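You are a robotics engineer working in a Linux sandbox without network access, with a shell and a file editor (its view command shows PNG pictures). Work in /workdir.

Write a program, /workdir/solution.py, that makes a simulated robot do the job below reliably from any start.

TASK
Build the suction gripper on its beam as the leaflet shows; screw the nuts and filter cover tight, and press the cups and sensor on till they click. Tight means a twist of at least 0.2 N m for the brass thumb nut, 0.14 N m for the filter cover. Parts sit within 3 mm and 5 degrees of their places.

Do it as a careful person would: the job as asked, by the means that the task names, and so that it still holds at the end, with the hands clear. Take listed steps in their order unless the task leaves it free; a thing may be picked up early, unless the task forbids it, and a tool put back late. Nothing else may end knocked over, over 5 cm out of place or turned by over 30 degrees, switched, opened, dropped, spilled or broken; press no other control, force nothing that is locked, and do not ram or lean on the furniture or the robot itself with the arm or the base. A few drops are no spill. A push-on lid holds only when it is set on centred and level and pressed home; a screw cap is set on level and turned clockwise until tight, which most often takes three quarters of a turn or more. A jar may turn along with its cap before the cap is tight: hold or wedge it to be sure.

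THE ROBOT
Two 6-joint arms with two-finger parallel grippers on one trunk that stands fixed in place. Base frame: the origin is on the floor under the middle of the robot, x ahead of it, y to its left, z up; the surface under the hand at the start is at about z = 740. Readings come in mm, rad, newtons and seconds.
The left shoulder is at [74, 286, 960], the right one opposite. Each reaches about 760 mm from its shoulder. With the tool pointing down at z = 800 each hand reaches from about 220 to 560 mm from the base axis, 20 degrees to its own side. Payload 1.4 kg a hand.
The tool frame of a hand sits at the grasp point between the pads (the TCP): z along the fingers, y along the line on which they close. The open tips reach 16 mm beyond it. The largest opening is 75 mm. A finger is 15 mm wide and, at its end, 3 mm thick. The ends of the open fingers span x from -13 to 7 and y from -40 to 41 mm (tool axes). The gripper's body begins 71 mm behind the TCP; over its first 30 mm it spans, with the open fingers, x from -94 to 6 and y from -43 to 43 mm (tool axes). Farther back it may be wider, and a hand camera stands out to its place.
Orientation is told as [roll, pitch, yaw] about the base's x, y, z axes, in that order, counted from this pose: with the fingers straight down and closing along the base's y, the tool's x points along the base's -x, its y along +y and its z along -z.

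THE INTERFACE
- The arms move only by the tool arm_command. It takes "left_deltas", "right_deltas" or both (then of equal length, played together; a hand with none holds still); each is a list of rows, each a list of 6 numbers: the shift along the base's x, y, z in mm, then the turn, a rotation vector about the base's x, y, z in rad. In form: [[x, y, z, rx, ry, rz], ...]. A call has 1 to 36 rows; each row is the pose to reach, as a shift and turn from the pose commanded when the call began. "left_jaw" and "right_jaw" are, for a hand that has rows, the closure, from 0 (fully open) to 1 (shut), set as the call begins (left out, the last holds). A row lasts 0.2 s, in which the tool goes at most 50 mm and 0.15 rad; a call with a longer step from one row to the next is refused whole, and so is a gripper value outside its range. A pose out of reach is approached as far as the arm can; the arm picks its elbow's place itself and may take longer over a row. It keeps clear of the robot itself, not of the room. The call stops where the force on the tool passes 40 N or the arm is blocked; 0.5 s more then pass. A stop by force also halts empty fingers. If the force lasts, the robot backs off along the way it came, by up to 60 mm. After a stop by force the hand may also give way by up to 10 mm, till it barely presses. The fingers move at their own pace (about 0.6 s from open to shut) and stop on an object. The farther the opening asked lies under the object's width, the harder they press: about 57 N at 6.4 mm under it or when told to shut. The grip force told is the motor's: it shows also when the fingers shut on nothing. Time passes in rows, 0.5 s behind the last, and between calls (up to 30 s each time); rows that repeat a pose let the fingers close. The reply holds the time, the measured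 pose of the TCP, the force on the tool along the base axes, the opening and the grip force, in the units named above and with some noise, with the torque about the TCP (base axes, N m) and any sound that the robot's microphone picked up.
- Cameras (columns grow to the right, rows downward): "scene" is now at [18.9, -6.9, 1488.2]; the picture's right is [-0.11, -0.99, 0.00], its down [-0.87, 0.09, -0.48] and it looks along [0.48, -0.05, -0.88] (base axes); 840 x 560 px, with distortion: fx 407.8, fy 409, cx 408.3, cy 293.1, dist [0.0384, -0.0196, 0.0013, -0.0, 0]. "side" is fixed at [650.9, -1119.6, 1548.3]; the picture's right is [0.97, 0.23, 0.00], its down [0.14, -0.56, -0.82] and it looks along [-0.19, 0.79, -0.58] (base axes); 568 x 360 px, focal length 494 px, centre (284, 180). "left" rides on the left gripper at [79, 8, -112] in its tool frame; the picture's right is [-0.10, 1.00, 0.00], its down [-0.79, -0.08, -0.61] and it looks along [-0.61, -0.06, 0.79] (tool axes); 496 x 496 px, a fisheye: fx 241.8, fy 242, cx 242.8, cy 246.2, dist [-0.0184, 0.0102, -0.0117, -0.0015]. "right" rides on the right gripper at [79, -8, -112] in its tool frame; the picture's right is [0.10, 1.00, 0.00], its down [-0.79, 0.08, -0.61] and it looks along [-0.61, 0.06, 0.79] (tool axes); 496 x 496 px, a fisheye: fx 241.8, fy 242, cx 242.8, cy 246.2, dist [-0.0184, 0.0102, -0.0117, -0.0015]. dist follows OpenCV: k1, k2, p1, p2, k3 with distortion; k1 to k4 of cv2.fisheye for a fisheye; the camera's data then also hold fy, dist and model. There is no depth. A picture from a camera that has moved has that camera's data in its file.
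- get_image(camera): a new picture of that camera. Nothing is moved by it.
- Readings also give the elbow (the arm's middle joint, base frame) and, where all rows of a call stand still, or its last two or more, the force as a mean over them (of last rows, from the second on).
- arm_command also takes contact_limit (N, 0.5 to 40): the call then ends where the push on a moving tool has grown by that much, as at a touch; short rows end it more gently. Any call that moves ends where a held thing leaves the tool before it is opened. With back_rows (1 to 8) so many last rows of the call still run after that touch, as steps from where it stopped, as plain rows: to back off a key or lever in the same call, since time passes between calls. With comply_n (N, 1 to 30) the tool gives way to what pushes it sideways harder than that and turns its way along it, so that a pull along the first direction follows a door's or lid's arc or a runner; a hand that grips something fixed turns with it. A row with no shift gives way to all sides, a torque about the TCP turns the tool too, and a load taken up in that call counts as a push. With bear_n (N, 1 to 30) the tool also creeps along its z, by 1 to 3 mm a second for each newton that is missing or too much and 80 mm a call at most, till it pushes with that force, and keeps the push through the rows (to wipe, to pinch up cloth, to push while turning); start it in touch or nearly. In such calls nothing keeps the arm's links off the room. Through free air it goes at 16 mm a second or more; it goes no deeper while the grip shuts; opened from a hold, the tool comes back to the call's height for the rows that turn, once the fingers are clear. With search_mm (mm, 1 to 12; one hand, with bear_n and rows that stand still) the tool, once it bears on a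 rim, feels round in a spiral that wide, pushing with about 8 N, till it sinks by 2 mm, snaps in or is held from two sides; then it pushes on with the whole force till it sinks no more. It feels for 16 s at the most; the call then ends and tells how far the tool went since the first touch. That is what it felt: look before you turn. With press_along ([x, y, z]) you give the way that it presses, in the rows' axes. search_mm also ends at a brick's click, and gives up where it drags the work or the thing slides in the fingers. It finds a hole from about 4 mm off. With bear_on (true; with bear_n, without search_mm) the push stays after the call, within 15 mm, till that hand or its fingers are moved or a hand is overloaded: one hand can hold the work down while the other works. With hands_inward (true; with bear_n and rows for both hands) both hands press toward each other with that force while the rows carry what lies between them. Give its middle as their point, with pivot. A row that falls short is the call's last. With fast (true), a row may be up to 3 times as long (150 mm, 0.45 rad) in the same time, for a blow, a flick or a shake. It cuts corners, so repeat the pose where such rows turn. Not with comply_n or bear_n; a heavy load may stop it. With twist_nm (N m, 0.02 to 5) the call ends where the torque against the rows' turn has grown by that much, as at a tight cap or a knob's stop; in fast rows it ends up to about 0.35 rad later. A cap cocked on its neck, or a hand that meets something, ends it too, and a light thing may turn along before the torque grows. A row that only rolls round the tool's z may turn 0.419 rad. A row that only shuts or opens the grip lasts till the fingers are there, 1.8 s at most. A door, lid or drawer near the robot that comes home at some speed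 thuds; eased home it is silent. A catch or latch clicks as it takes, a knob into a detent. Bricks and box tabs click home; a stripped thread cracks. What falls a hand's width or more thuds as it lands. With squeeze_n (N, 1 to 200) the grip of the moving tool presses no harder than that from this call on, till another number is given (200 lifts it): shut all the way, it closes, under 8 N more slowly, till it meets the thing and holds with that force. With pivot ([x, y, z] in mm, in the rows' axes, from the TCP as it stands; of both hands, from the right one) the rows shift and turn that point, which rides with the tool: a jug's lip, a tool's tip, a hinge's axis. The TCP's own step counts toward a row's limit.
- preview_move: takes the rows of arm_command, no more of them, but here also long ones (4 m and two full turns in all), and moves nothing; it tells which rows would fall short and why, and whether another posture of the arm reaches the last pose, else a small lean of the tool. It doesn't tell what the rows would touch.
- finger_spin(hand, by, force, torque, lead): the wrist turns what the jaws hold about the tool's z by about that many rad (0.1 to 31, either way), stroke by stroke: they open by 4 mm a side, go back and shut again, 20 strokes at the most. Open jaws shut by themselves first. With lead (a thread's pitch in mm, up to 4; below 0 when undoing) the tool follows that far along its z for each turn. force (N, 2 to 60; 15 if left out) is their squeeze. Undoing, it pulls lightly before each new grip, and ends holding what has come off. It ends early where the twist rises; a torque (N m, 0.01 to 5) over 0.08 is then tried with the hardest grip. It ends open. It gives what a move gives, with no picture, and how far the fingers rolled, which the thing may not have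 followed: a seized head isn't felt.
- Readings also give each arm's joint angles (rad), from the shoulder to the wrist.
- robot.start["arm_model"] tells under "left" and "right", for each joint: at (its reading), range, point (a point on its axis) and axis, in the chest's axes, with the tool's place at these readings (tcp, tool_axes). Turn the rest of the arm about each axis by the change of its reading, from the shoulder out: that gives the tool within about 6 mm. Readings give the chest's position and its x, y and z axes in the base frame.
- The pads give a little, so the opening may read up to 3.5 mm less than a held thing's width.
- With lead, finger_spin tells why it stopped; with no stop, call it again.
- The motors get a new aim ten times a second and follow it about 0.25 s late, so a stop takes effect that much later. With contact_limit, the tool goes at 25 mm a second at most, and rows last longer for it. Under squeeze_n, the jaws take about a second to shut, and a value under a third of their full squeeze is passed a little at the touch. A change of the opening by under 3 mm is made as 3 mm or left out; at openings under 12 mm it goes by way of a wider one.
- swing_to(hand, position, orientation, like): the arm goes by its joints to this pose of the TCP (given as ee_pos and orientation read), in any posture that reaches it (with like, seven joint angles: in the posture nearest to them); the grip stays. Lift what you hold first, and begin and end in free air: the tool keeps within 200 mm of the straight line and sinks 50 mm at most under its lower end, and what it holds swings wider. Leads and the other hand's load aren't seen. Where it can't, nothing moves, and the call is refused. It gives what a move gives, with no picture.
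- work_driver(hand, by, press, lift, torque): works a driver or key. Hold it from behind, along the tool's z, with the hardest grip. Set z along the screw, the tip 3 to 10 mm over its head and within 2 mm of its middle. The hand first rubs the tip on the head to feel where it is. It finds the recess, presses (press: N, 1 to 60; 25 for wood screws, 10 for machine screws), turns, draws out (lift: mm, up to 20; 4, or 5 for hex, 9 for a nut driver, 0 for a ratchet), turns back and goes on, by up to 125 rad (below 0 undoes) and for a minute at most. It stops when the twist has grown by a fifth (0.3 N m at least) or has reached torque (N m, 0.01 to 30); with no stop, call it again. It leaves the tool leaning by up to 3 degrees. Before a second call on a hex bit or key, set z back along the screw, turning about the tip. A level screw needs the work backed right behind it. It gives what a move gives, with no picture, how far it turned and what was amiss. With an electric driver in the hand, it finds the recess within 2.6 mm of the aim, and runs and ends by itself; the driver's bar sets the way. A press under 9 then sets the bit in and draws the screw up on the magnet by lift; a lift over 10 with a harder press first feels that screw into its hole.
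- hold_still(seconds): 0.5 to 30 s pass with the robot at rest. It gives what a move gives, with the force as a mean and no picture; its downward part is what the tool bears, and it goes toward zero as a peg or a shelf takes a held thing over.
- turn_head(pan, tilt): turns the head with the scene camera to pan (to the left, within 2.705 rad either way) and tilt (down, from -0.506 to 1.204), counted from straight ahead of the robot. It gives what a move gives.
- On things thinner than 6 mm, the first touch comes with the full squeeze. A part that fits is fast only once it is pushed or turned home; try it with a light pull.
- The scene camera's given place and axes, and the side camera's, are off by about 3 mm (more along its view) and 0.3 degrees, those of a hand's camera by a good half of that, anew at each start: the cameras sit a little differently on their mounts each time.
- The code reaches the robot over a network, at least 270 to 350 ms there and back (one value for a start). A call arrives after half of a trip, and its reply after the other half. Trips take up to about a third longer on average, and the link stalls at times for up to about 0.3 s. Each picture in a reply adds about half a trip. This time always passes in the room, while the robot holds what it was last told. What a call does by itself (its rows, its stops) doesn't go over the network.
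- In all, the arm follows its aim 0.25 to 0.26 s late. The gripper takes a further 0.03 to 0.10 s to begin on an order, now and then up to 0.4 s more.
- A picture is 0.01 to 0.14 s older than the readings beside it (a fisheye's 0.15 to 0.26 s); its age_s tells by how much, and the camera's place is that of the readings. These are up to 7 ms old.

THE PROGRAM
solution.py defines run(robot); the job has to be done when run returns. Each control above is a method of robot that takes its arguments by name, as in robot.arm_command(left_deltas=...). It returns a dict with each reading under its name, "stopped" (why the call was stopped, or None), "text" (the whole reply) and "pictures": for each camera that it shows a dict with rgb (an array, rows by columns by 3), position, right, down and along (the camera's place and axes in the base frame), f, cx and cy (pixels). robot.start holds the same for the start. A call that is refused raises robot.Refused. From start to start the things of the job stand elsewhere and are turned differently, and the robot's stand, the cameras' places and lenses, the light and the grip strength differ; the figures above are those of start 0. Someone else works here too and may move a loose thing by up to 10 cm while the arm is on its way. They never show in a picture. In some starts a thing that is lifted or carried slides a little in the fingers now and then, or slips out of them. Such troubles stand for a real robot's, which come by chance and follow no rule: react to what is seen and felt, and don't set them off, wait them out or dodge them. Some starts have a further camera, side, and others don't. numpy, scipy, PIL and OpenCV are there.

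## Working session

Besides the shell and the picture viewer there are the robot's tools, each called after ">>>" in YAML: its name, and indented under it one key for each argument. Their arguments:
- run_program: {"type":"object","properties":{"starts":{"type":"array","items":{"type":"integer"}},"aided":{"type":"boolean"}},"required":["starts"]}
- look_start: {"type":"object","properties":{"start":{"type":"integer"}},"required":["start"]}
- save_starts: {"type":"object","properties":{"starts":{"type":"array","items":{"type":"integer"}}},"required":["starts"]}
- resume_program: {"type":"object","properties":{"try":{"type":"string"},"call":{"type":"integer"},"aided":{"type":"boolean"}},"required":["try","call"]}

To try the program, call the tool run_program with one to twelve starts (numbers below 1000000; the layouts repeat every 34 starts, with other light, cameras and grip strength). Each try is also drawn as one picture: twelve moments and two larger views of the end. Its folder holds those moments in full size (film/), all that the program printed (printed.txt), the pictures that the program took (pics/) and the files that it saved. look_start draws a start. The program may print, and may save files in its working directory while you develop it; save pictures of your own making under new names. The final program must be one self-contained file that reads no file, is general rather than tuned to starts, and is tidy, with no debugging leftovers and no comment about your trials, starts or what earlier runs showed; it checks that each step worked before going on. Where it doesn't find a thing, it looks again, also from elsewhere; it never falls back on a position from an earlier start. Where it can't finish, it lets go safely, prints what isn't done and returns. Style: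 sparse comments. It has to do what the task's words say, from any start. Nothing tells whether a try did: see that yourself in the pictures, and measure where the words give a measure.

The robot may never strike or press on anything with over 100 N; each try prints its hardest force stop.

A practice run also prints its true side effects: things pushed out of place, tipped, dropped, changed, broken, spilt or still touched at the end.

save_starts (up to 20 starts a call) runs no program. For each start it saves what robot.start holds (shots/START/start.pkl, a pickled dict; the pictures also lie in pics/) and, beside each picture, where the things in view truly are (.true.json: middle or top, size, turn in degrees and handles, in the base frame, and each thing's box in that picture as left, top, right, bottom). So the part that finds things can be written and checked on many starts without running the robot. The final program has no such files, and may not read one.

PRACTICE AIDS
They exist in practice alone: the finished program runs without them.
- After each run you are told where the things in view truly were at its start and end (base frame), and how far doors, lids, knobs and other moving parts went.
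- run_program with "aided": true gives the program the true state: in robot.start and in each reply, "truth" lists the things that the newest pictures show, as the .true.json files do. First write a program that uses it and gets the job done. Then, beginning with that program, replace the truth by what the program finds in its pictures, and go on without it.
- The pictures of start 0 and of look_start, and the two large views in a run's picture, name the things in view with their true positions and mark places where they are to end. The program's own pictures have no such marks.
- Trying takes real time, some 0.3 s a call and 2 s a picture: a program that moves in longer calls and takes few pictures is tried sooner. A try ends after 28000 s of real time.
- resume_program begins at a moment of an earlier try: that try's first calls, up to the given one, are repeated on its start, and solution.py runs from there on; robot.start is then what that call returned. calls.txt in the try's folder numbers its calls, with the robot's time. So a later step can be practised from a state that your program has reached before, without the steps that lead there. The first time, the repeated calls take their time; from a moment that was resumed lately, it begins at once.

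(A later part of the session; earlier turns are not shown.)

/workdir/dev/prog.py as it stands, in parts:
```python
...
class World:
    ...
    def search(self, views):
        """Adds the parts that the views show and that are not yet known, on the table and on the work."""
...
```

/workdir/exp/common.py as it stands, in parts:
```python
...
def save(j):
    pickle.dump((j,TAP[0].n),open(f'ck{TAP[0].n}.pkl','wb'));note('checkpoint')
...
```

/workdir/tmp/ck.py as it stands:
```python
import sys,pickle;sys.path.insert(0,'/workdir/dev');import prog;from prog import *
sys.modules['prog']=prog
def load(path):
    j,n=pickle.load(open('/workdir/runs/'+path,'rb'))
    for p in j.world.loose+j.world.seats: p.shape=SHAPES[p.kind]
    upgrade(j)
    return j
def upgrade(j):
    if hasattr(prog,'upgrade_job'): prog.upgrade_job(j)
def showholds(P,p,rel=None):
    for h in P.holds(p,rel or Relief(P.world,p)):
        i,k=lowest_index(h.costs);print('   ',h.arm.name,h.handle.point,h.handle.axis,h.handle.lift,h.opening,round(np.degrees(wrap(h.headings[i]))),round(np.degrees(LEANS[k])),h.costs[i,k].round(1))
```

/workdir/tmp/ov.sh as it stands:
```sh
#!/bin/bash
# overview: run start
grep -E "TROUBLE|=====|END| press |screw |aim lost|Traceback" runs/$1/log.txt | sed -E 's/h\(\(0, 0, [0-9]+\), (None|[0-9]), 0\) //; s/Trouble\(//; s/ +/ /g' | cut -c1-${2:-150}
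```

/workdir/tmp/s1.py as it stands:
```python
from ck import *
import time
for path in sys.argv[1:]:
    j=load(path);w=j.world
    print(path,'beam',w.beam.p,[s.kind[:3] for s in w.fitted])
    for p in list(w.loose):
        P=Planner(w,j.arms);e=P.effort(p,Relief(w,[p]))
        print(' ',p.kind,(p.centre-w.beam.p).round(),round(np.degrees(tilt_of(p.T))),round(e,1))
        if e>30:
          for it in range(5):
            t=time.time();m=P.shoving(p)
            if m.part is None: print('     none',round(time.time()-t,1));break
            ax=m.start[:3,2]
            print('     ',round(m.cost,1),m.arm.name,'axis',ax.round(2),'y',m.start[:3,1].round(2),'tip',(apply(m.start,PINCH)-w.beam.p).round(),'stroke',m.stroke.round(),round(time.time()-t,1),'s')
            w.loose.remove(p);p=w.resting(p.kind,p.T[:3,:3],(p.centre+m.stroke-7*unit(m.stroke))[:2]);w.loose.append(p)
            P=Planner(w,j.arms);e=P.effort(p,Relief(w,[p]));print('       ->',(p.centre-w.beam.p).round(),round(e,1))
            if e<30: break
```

```bash
cd /workdir; cat > tmp/pa.py <<'E'
import glob,re,sys,numpy as np
rows=[]
def arr(s): return np.array([float(x) for x in s.split()])
for d in sorted(sum([glob.glob(f'/workdir/runs/{a}') for a in sys.argv[1:]],[])):
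    try: L=open(d+'/log.txt').read().split('\n')
    except: continue
    m=None;cur=None
    for l in L:
        if 'measure cup' in l or 'examine cup' in l:
            x=arr(re.search(r'\[(.*?)\]',l).group(1))
            if cur is None: m=x
        if ' press cup' in l:
            cur=dict(d=d[-12:],n=int(l.split()[0]),hl=arr(re.search(r'\[(.*?)\]',l).group(1)),m=m,f=0,hand=l.split()[4],dep=[])
        if cur is not None:
            if ' touch [' in l: cur['t']=arr(re.search(r'\[(.*?)\]',l).group(1))
            if '  force' in l: cur['f']+=1;cur['dep'].append(arr(re.search(r'\[(.*?)\]',l).group(1)))
            if ' pressed ' in l: cur['ok']='True' in l;rows.append(cur);cur=None
            elif 'TROUBLE' in l: cur=None
print(len(rows))
X=[]
for r in rows:
    h=np.radians(r['hl'][0]);R=np.array([[np.cos(h),-np.sin(h)],[np.sin(h),np.cos(h)]])
    mm=r['m'][:2]@R
    X.append([*r['t'][:2],*(r['t'][:2]-mm),r['hl'][1],r['f'],r['ok'],*mm,r['t'][2]])
    if r['f']>=4: print(r['d'],r['n'],r['hand'],r['hl'],'touch',r['t'],'meas',mm.round(1),r['m'][2],'nf',r['f'],r['ok'],r['dep'][-1])
X=np.array(X);np.save('/workdir/tmp/X.npy',X)
for name,c in(('along home',0),('across home',1),('along meas',2),('across meas',3),('lean',4),('z',9)):
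    v=X[:,c] if c not in(1,3) else abs(X[:,c]);o=np.argsort(v)
    print(name,[(round(v[k].mean(),1),round(X[k,5].mean(),1),round(1-X[k,6].mean(),2)) for k in np.array_split(o,6)])
print('meas spread',X[:,7:9].std(0))
E
python3 tmp/pa.py "050_*" "048_*"
```

```text
184
/048_start35 1247 left [-15.  30.] touch [-0.49  1.17 22.61] meas [-0.  -0.4] 2.92 nf 4 True [-5.78  1.09 -4.53]
/048_start38 871 left [-22.5  30. ] touch [ 0.56 -0.19 24.2 ] meas [-0.1  0.8] 1.1 nf 6 False [ 3.18  0.5  -6.85]
/048_start38 1151 right [15. 30.] touch [-0.32  0.   23.89] meas [-0.  -0.8] 2.82 nf 6 False [-6.73  2.45 -4.85]
/048_start38 1174 left [-45.  45.] touch [-2.08  0.69 24.45] meas [ 0.8 -1.3] 3.77 nf 4 True [-1.21 -4.01 -8.78]
/048_start47 849 right [15. 45.] touch [-1.07 -0.2  19.07] meas [0.  0.6] 2.02 nf 5 True [ 5.6  -0.32 -4.35]
/048_start52 1287 right [22.5 50. ] touch [-0.77 -0.43 18.06] meas [0.1 0.8] 1.87 nf 4 True [ 2.57 -0.14 -4.22]
/048_start52 1401 right [22.5 30. ] touch [ 0.38 -0.6  25.04] meas [-0.   0.1] 3.22 nf 6 False [-7.44  7.68 -6.34]
/048_start60 1003 left [-30.  40.] touch [-7.400e-01  1.000e-02  2.107e+01] meas [-0.  -0.4] 2.12 nf 5 True [ 3.68 -1.01 -5.17]
/048_start67 750 right [15. 30.] touch [-0.12 -0.16 23.68] meas [0.  0.4] 1.22 nf 6 False [ 4.17 -2.08 -6.68]
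/048_start67 775 right [75. 30.] touch [-0.73  0.28 24.8 ] meas [0.3 0.1] 2.04 nf 5 False [ 1.05 -9.9  -7.16]
/048_start67 798 right [-45.  30.] touch [ 1.99  0.   25.47] meas [-0.4  0.2] 1.38 nf 6 False [ 3.51  5.51 -7.75]
/048_start67 826 left [-45.  45.] touch [-3.93  0.07 21.22] meas [-0.4  0.6] 1.72 nf 6 False [ 5.72  4.4  -5.73]
/048_start67 858 right [30. 55.] touch [-0.13 -0.1  23.04] meas [0.  0.5] 2.26 nf 6 False [ 1.54 -1.83 -4.76]
/048_start67 884 left [-82.5  55. ] touch [-2.07 -1.09 21.32] meas [-0.  -0.3] 2.22 nf 6 False [ 1.94  4.02 -2.43]
/048_start67 914 right [-30.  55.] touch [ 1.55 -1.02 23.01] meas [-0.2  0.7] 2.27 nf 5 True [ 3.03  5.36 -4.16]
/048_start67 1074 right [37.5 30. ] touch [ 2.11 -0.21 25.42] meas [-0.1 -0. ] 1.5 nf 4 False [ 7.31 -7.99 -5.05]
/048_start67 1159 right [45. 30.] touch [-0.57  0.34 22.63] meas [-0.  -0.1] 2.81 nf 6 False [-3.35  2.   -4.74]
/048_start78 776 left [-22.5  30. ] touch [-0.34 -0.06 23.15] meas [0.  0.8] 1.35 nf 6 False [ 1.43  0.04 -5.88]
/048_start79 723 left [-15.  30.] touch [-1.18 -0.45 22.28] meas [-0.   0.6] 1.38 nf 6 False [ 3.74 -0.03 -5.86]
/048_start79 923 right [37.5 30. ] touch [-1.79  0.81 23.  ] meas [-0.  -0.1] 2.84 nf 6 False [-5.39  3.94 -5.96]
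/048_start91 1077 left [-22.5  50. ] touch [-1.48  0.06 21.14] meas [0.1 1. ] 1.43 nf 5 True [ 5.25  2.26 -6.75]
/050_start41 1292 left [-37.5  55. ] touch [-1.6  -0.28 22.98] meas [-0.  -0.5] 4.2 nf 6 False [ 5.51  5.49 -3.23]
/050_start41 1323 right [22.5 65. ] touch [ 0.78  0.8  20.54] meas [-0.5 -0.7] 2.02 nf 5 True [ 4.42 -4.65 -6.03]
/050_start41 1628 right [30. 30.] touch [-0.58  0.48 23.35] meas [-0.1  0.3] 2.26 nf 6 False [-3.82  3.25 -5.11]
/050_start42 1005 right [22.5 55. ] touch [-1.1  -0.13 20.88] meas [-0.1  0.6] 2.1 nf 6 False [ 7.59 -3.81 -1.64]
/050_start42 1174 left [-22.5  30. ] touch [-0.47  0.06 21.69] meas [-0.   0.3] 2.47 nf 5 True [-9.42 -1.51 -6.14]
/050_start46 790 left [-15.  30.] touch [ 0.75  0.16 22.68] meas [-0.   0.8] 0.89 nf 6 False [ 1.94  0.39 -5.94]
/050_start48 897 right [15. 30.] touch [-1.07  0.89 21.86] meas [-0.1  0.8] 2.36 nf 6 False [ 4.88 -0.07 -7.15]
/050_start48 1773 left [-22.5  30. ] touch [-9.000e-02 -2.000e-02  2.193e+01] meas [0. 1.] 1.38 nf 5 True [-8.65  0.13 -5.98]
/050_start50 1121 right [15. 55.] touch [-0.12 -0.05 20.37] meas [0.  0.2] 2.1 nf 5 True [ 4.98 -3.16 -4.13]
/050_start50 1193 left [-22.5  60. ] touch [-0.28 -0.04 23.8 ] meas [-0.   0.7] 1.7 nf 5 True [ 4.58  4.51 -5.73]
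/050_start55 1211 left [-22.5  35. ] touch [-1.170e+00 -2.000e-02  2.021e+01] meas [0.1 0.9] 1.3 nf 6 False [ 2.74 -0.73 -5.22]
/050_start55 1238 left [-22.5  35. ] touch [-1.98 -1.28 25.76] meas [-0.2  1.4] 1.91 nf 6 False [ 4.78 -1.89 -7.2 ]
/050_start59 1163 right [37.5 60. ] touch [-1.49 -0.35 22.59] meas [-0.1  0. ] 1.92 nf 6 False [ 2.97 -6.99  3.32]
/050_start59 1197 right [37.5 60. ] touch [-2.05  0.44 22.08] meas [-0.2  0.3] 1.67 nf 6 False [ 6.06 -3.53  9.85]
/050_start59 1397 right [37.5 30. ] touch [ 0.22 -0.52 23.85] meas [ 0.  -0.6] 2.49 nf 6 False [-7.32  6.19 -6.42]
/050_start62 841 right [15. 45.] touch [-1.44  0.04 20.23] meas [ 0.  -0.1] 1.79 nf 4 True [ 4.23 -0.6  -4.09]
/050_start62 980 right [22.5 50. ] touch [-0.9   0.   18.99] meas [0.  0.6] 1.54 nf 6 False [ 0.59 -2.61 -1.81]
/050_start62 1294 left [-30.  30.] touch [-0.85  0.44 22.57] meas [0.1 0.1] 2.4 nf 5 True [-6.24 -2.42 -4.88]
/050_start65 1284 left [-45.  30.] touch [-1.74  0.4  21.25] meas [ 0.7 -0.2] 2.42 nf 5 True [-4.65 -4.03 -4.26]
along home [(np.float64(-2.3), np.float64(2.5), np.float64(0.23)), (np.float64(-1.3), np.float64(2.4), np.float64(0.13)), (np.float64(-0.9), np.float64(2.4), np.float64(0.1)), (np.float64(-0.6), np.float64(2.5), np.float64(0.1)), (np.float64(-0.2), np.float64(2.5), np.float64(0.13)), (np.float64(0.9), np.float64(2.7), np.float64(0.27))]
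across home [(np.float64(0.0), np.float64(2.6), np.float64(0.16)), (np.float64(0.1), np.float64(2.5), np.float64(0.06)), (np.float64(0.1), np.float64(2.2), np.float64(0.13)), (np.float64(0.3), np.float64(2.4), np.float64(0.19)), (np.float64(0.4), np.float64(2.6), np.float64(0.13)), (np.float64(0.9), np.float64(2.8), np.float64(0.27))]
along meas [(np.float64(-2.4), np.float64(2.5), np.float64(0.23)), (np.float64(-1.4), np.float64(2.2), np.float64(0.1)), (np.float64(-1.0), np.float64(2.6), np.float64(0.16)), (np.float64(-0.6), np.float64(2.3), np.float64(0.06)), (np.float64(-0.2), np.float64(2.5), np.float64(0.13)), (np.float64(1.0), np.float64(2.8), np.float64(0.27))]
across meas [(np.float64(0.1), np.float64(2.2), np.float64(0.13)), (np.float64(0.2), np.float64(2.5), np.float64(0.16)), (np.float64(0.4), np.float64(2.1), np.float64(0.06)), (np.float64(0.5), np.float64(2.4), np.float64(0.16)), (np.float64(0.8), np.float64(3.0), np.float64(0.27)), (np.float64(1.2), np.float64(2.8), np.float64(0.17))]
lean [(np.float64(30.0), np.float64(2.6), np.float64(0.23)), (np.float64(30.0), np.float64(2.4), np.float64(0.13)), (np.float64(30.0), np.float64(2.3), np.float64(0.16)), (np.float64(31.1), np.float64(2.2), np.float64(0.06)), (np.float64(39.0), np.float64(2.0), np.float64(0.13)), (np.float64(51.5), np.float64(3.6), np.float64(0.23))]
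z [(np.float64(20.1), np.float64(2.6), np.float64(0.1)), (np.float64(21.5), np.float64(2.5), np.float64(0.1)), (np.float64(22.3), np.float64(2.0), np.float64(0.06)), (np.float64(22.8), np.float64(2.7), np.float64(0.19)), (np.float64(23.5), np.float64(2.5), np.float64(0.17)), (np.float64(25.1), np.float64(2.7), np.float64(0.33))]
meas spread [0.24920504 0.53803643]
```

```bash
cd /workdir; bash tmp/ov.sh 050_start55 230 | awk '$1>=1060' | head -40; cd tmp; ls ../runs/050_start55/ck | sort -n | tail -22 | tr '\n' ' '
```

```text
1066 2384.6 ===== 4.3 cup at [ 723. -244.] tilt 0 right o39 pick(15,50) -> SEAT [598. 22.] (30,50)
1095 2434.0 TROUBLE Moved('the cup is not in the fingers') 
1167 2580.9 ===== 1.2 cup at [ 456. -132.] tilt 0 left o39 pick(-45,35) -> SEAT [597. 114.] (-22,35)
1211 2654.8 press cup left [-22.5 35. ]
1236 2708.9 TROUBLE 'the cup did not click') 
1238 2713.4 press cup left [-22.5 35. ]
1264 2769.7 TROUBLE 'the cup does not sit on its seat') 
1307 2866.8 ===== 2.4 cup at [442. 28.] tilt 0 left o39 pick(-38,40) -> SEAT [598. 22.] (-30,40)
1341 2923.8 press cup left [-30. 40.]
1357 2949.6 ===== 7.7 cup at [497. 150.] tilt 0 left h((0, 0, 13), None, 5.5) o39 pick(-60,45) -> SEAT [597. 114.] (22,45)
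1385 2996.2 press cup right [37.5 60. ]
1401 3029.5 ===== 0.1 cup at [382. -16.] tilt 0 left o39 pick(-45,20) -> SEAT [485. 114.] (-22,20)
1431 3080.9 press cup left [-22.5 30. ]
1440 3096.4 ===== 0.7 cup at [ 402. -232.] tilt 0 right o39 pick(-38,20) -> SEAT [ 486. -163.] (15,20)
1476 3152.5 press cup right [15. 30.]
1492 3179.3 TROUBLE Moved('the cup is not where it was') 
1500 3199.4 TROUBLE Moved('the cup is not where it was') 
1508 3220.2 TROUBLE Moved('the cup is not where it was') 
1574 3359.9 TROUBLE Moved('the cup is not where it was') 
1582 3377.4 TROUBLE Moved('the cup is not where it was') 
1590 3397.2 TROUBLE Moved('the cup is not where it was') 
1598 3415.1 TROUBLE Moved('the cup is not where it was') 
1606 3433.2 TROUBLE Moved('the cup is not where it was') 
1614 3451.3 TROUBLE Moved('the cup is not where it was') 
1622 3469.2 TROUBLE Moved('the cup is not where it was') 
1630 3489.1 TROUBLE Moved('the cup is not where it was') 
1638 3507.3 TROUBLE Moved('the cup is not where it was') 
1646 3525.5 ===== SHOVE -0.6 cup at [582. 108. 749.] tilt 83 left axis [-0. -0.57 -0.82] y [-1. 0. 0.] tip [582. 129. 746.] stroke [ 0. -15. 0.]
1701 3653.7 TROUBLE Moved('the cup is not where it was') 
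1709 3672.4 TROUBLE Moved('the cup is not where it was') 
1717 3691.2 TROUBLE Moved('the cup is not where it was') 
1726 3713.7 TROUBLE Moved('the cup is not where it was') 
1735 3735.8 TROUBLE Moved('the cup is not where it was') 
1744 3757.9 TROUBLE Moved('the cup is not where it was') 
1753 3779.9 TROUBLE Moved('the cup is not where it was') 
1761 3799.8 TROUBLE Moved('the cup is not where it was') 
1769 3818.9 TROUBLE Moved('the cup is not where it was') 
1778 3841.1 TROUBLE Moved('the cup is not where it was') 
1786 3860.1 TROUBLE Moved('the cup is not where it was') 
1795 3882.3 TROUBLE Moved('the cup is not where it was') 
1608.pkl 1616.pkl 1624.pkl 1632.pkl 1640.pkl 1659.pkl 1703.pkl 1711.pkl 1720.pkl 1729.pkl 1738.pkl 1747.pkl 1755.pkl 1763.pkl 1772.pkl 1780.pkl 1789.pkl 1801.pkl 1848.pkl 1892.pkl 1901.pkl 1910.pkl 
```

```bash
cd /workdir/tmp; python3 s1.py 050_start55/ck/1640.pkl 050_start55/ck/1789.pkl; awk '$1>=1640 && $1<=1712' ../runs/050_start55/log.txt | grep -vE "look |search" | cut -c1-170 | head -40; ls ../runs/050_start55/film | head -20
```

```text
050_start55/ck/1640.pkl beam [541.57 -24.38 740.  ] ['cro', 'cro', 'cro', 'cro', 'nut', 'nut', 'nut', 'nut', 'cup', 'cup', 'cup', 'cup', 'cup', 'cup']
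  filter [ -83. -188.   11.] 0 0.1
  sensor [-218. -303.    9.] 90 0.2
  cover [-132. -360.   17.] 0 0.0
050_start55/ck/1789.pkl beam [541.57 -24.38 740.  ] ['cro', 'cro', 'cro', 'cro', 'nut', 'nut', 'nut', 'nut', 'cup', 'cup', 'cup', 'cup', 'cup', 'cup']
  filter [ -83. -188.   11.] 0 0.1
  sensor [-218. -303.    9.] 90 0.2
  cover [-132. -360.   17.] 0 0.0
1640 3514.3 checkpoint cpu 212
1646 3525.5   blob ['cup'] 0 [581.44 109.08] 0.79 0.61 ('cup', array([582.1, 108.1, 749.5]), 83)
1646 3525.5   blob ['cup'] 0 [522.5  306.87] 0.56 0.0 ('cup', array([522.3, 306.9, 759.5]), 0)
1646 3525.5 ===== SHOVE -0.6 cup at [582. 108. 749.] tilt 83 left axis [-0.   -0.57 -0.82] y [-1.  0.  0.] tip [582. 129. 746.] stroke [  0. -15.   0.]
1657 3554.3 shove from [ 0.01 -0.53  0.83  1.14  0.46 -0.17] [-2.5  0.1 -0.3] [([584.0, 108.0, 750.0], 83, -68.0, [735.0, 765.0])]
1658 3556.9 shove to [ 1.88  0.72 -0.97 -0.04 -0.03  0.36] [ 5.1 -0.4  0.6]
1659 3560.5 checkpoint cpu 216
1666 3579.6   blob ['cup'] 0 [576.09   8.16] 0.68 0.21 ('cup', array([575.8,   6.6, 750.6]), 73)
1666 3579.6   blob ['cup'] 0 [583.65 102.55] 0.68 0.0 None
1695 3640.3   blob ['cup'] 0 [586.06  99.69] 0.73 0.64 ('cup', array([581.4, 100.1, 749.8]), 79)
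1701 3653.7   blob ['cup'] 0 [580.    98.49] 0.81 0.38 ('cup', array([581.5, 100.1, 750.2]), 84)
1701 3653.7   blob ['cup'] 0 [629.85 197.5 ] 0.5 0.06 ('cup', array([628.1, 197.3, 751.5]), 0)
1701 3653.7 TROUBLE Moved('the cup is not where it was') 
1703 3660.9 checkpoint cpu 223
1709 3672.4   blob ['cup'] 0 [579.89  98.54] 0.78 0.37 ('cup', array([581.5, 100.1, 750.1]), 84)
1709 3672.4 TROUBLE Moved('the cup is not where it was') 
1711 3679.3 checkpoint cpu 226
00_0s.png
01_100s.png
02_210s.png
03_427s.png
04_817s.png
05_1120s.png
06_1380s.png
07_1884s.png
08_2581s.png
09_3173s.png
10_3705s.png
11_4177s.png
```

View /workdir/runs/050_start55/film.png

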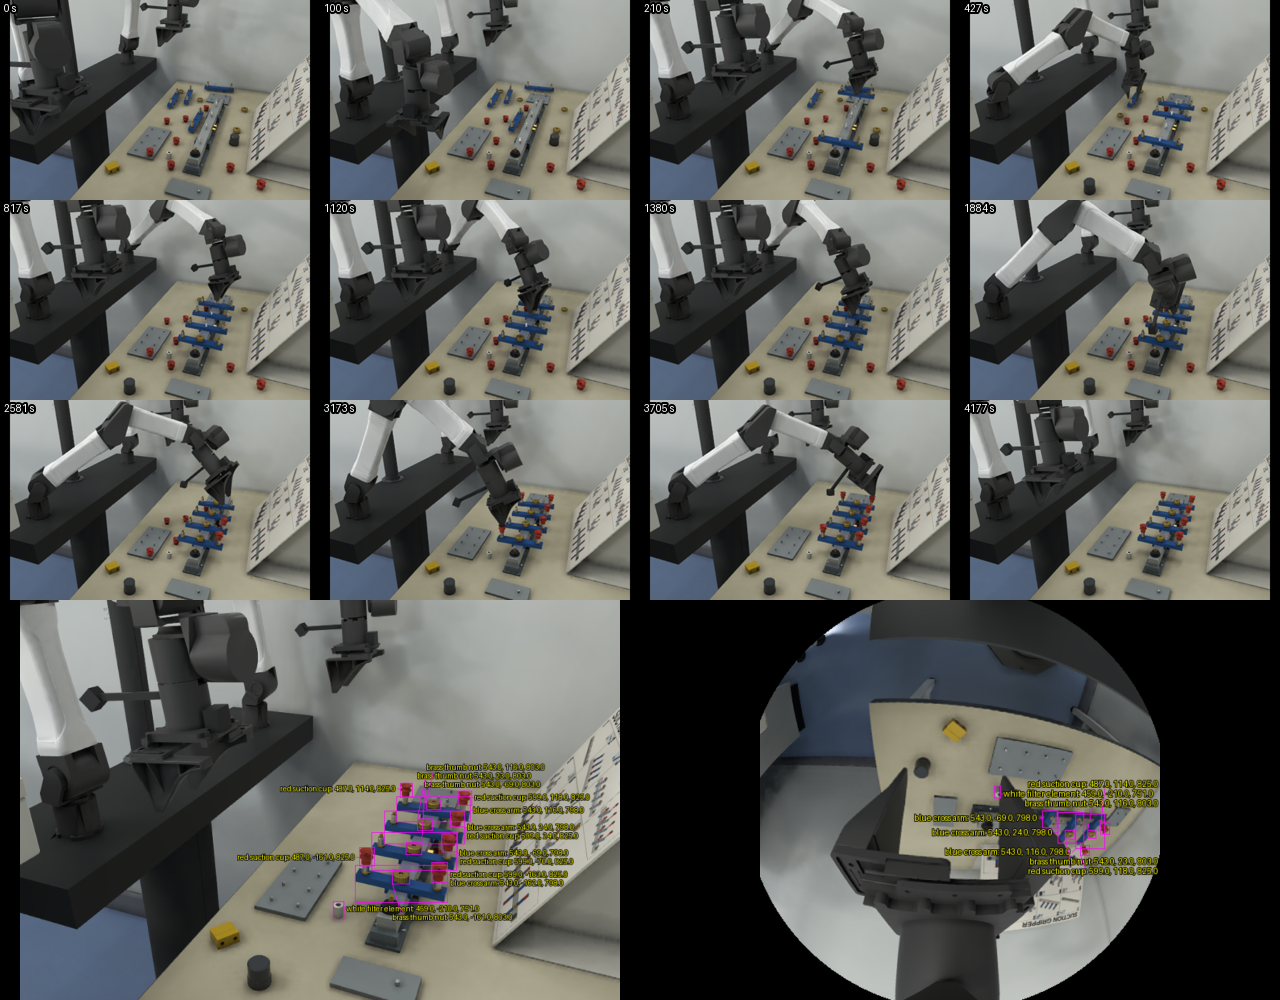

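```bash
cd /workdir; cat tmp/e1.py; sed -n 1,190p src/00_geom.py | grep -n "def tool_pose" -A8; grep -n "def shoulder" -A4 src/00_geom.py; python3 - <<'E'
import glob,re
for d in sorted(glob.glob('/workdir/runs/050_*')+glob.glob('/workdir/runs/048_*')):
    L=open(d+'/log.txt').read().split('\n');ok='is built' in open(d+'/printed.txt').read()
    # progress: a press/screw/insert followed by checkpoint without trouble
    ts=[0];act=None
    for l in L:
        if not l.strip() or not l.split()[0].isdigit(): continue
        try: t=float(l.split()[1])
        except: continue
        if ' press ' in l or ' screw ' in l or ('=====' in l and 'SEAT' in l and ('cross' in l or 'filter' in l or 'sensor' in l)): act=1
        elif '=====' in l or 'TROUBLE' in l: act=None
        elif 'checkpoint' in l and act: ts.append(t);act=None
    g=sorted([round(b-a) for a,b in zip(ts,ts[1:])])[-3:]
    print(d[-11:],ok,round(t),g)
E
```

```text
import re
def sub(path, old, new, n=1):
    s=open(path).read()
    assert s.count(old)>=1, (path, old)
    assert n==0 or s.count(old)==n, (path, old, s.count(old))
    open(path,'w').write(s.replace(old,new))
def between(path, a, b, new):
    s=open(path).read();i=s.index(a);j=s.index(b,i)
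    open(path,'w').write(s[:i]+new+s[j:])
A,W,P,J,M,V,G=('/workdir/src/'+f for f in('30_arm.py','40_world.py','50_plan.py','60_job.py','20_models.py','10_vision.py','00_geom.py'))
137:def tool_pose(p, heading, lean, roll=0.0):
138-    """Fingers leaning forward from straight down toward the heading; they close level unless rolled."""
139-    return pose(rz(heading) @ ry(-lean) @ DOWN @ rz(roll), p)
140-
141-
142-def chain(hand, q):
143-    """Joint axes, a point on each, and the tool's pose."""
144-    s = SIDE[hand]
145-    R1 = rz(s * q[0])
129:def shoulder(hand):
130-    return np.array([60, -300 * SIDE[hand], 960.0])
131-
132-
133-def bearing(v):
048_start35 True 3527 [395, 435, 456]
048_start38 False 3255 [336, 355, 360]
048_start47 True 3304 [377, 426, 466]
048_start52 True 4440 [427, 490, 519]
048_start54 True 3027 [299, 299, 519]
048_start60 True 3208 [325, 332, 649]
048_start61 False 3798 [302, 304, 318]
048_start67 False 5408 [329, 354, 505]
048_start70 False 2590 [331, 423, 821]
048_start78 True 3573 [313, 382, 556]
048_start79 True 2975 [321, 324, 346]
048_start91 True 3266 [384, 385, 435]
050_start41 False 3841 [346, 358, 410]
050_start42 False 4441 [362, 369, 405]
050_start43 True 2674 [298, 317, 332]
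050_start46 True 2655 [295, 302, 309]
050_start48 True 4040 [371, 426, 436]
050_start50 False 4267 [422, 455, 821]
050_start55 False 4168 [323, 565, 744]
050_start59 True 3447 [373, 411, 423]
050_start62 True 3472 [376, 417, 428]
050_start63 True 3348 [350, 357, 468]
050_start65 True 3284 [304, 311, 582]
050_start66 False 5770 [92, 98, 742]
```

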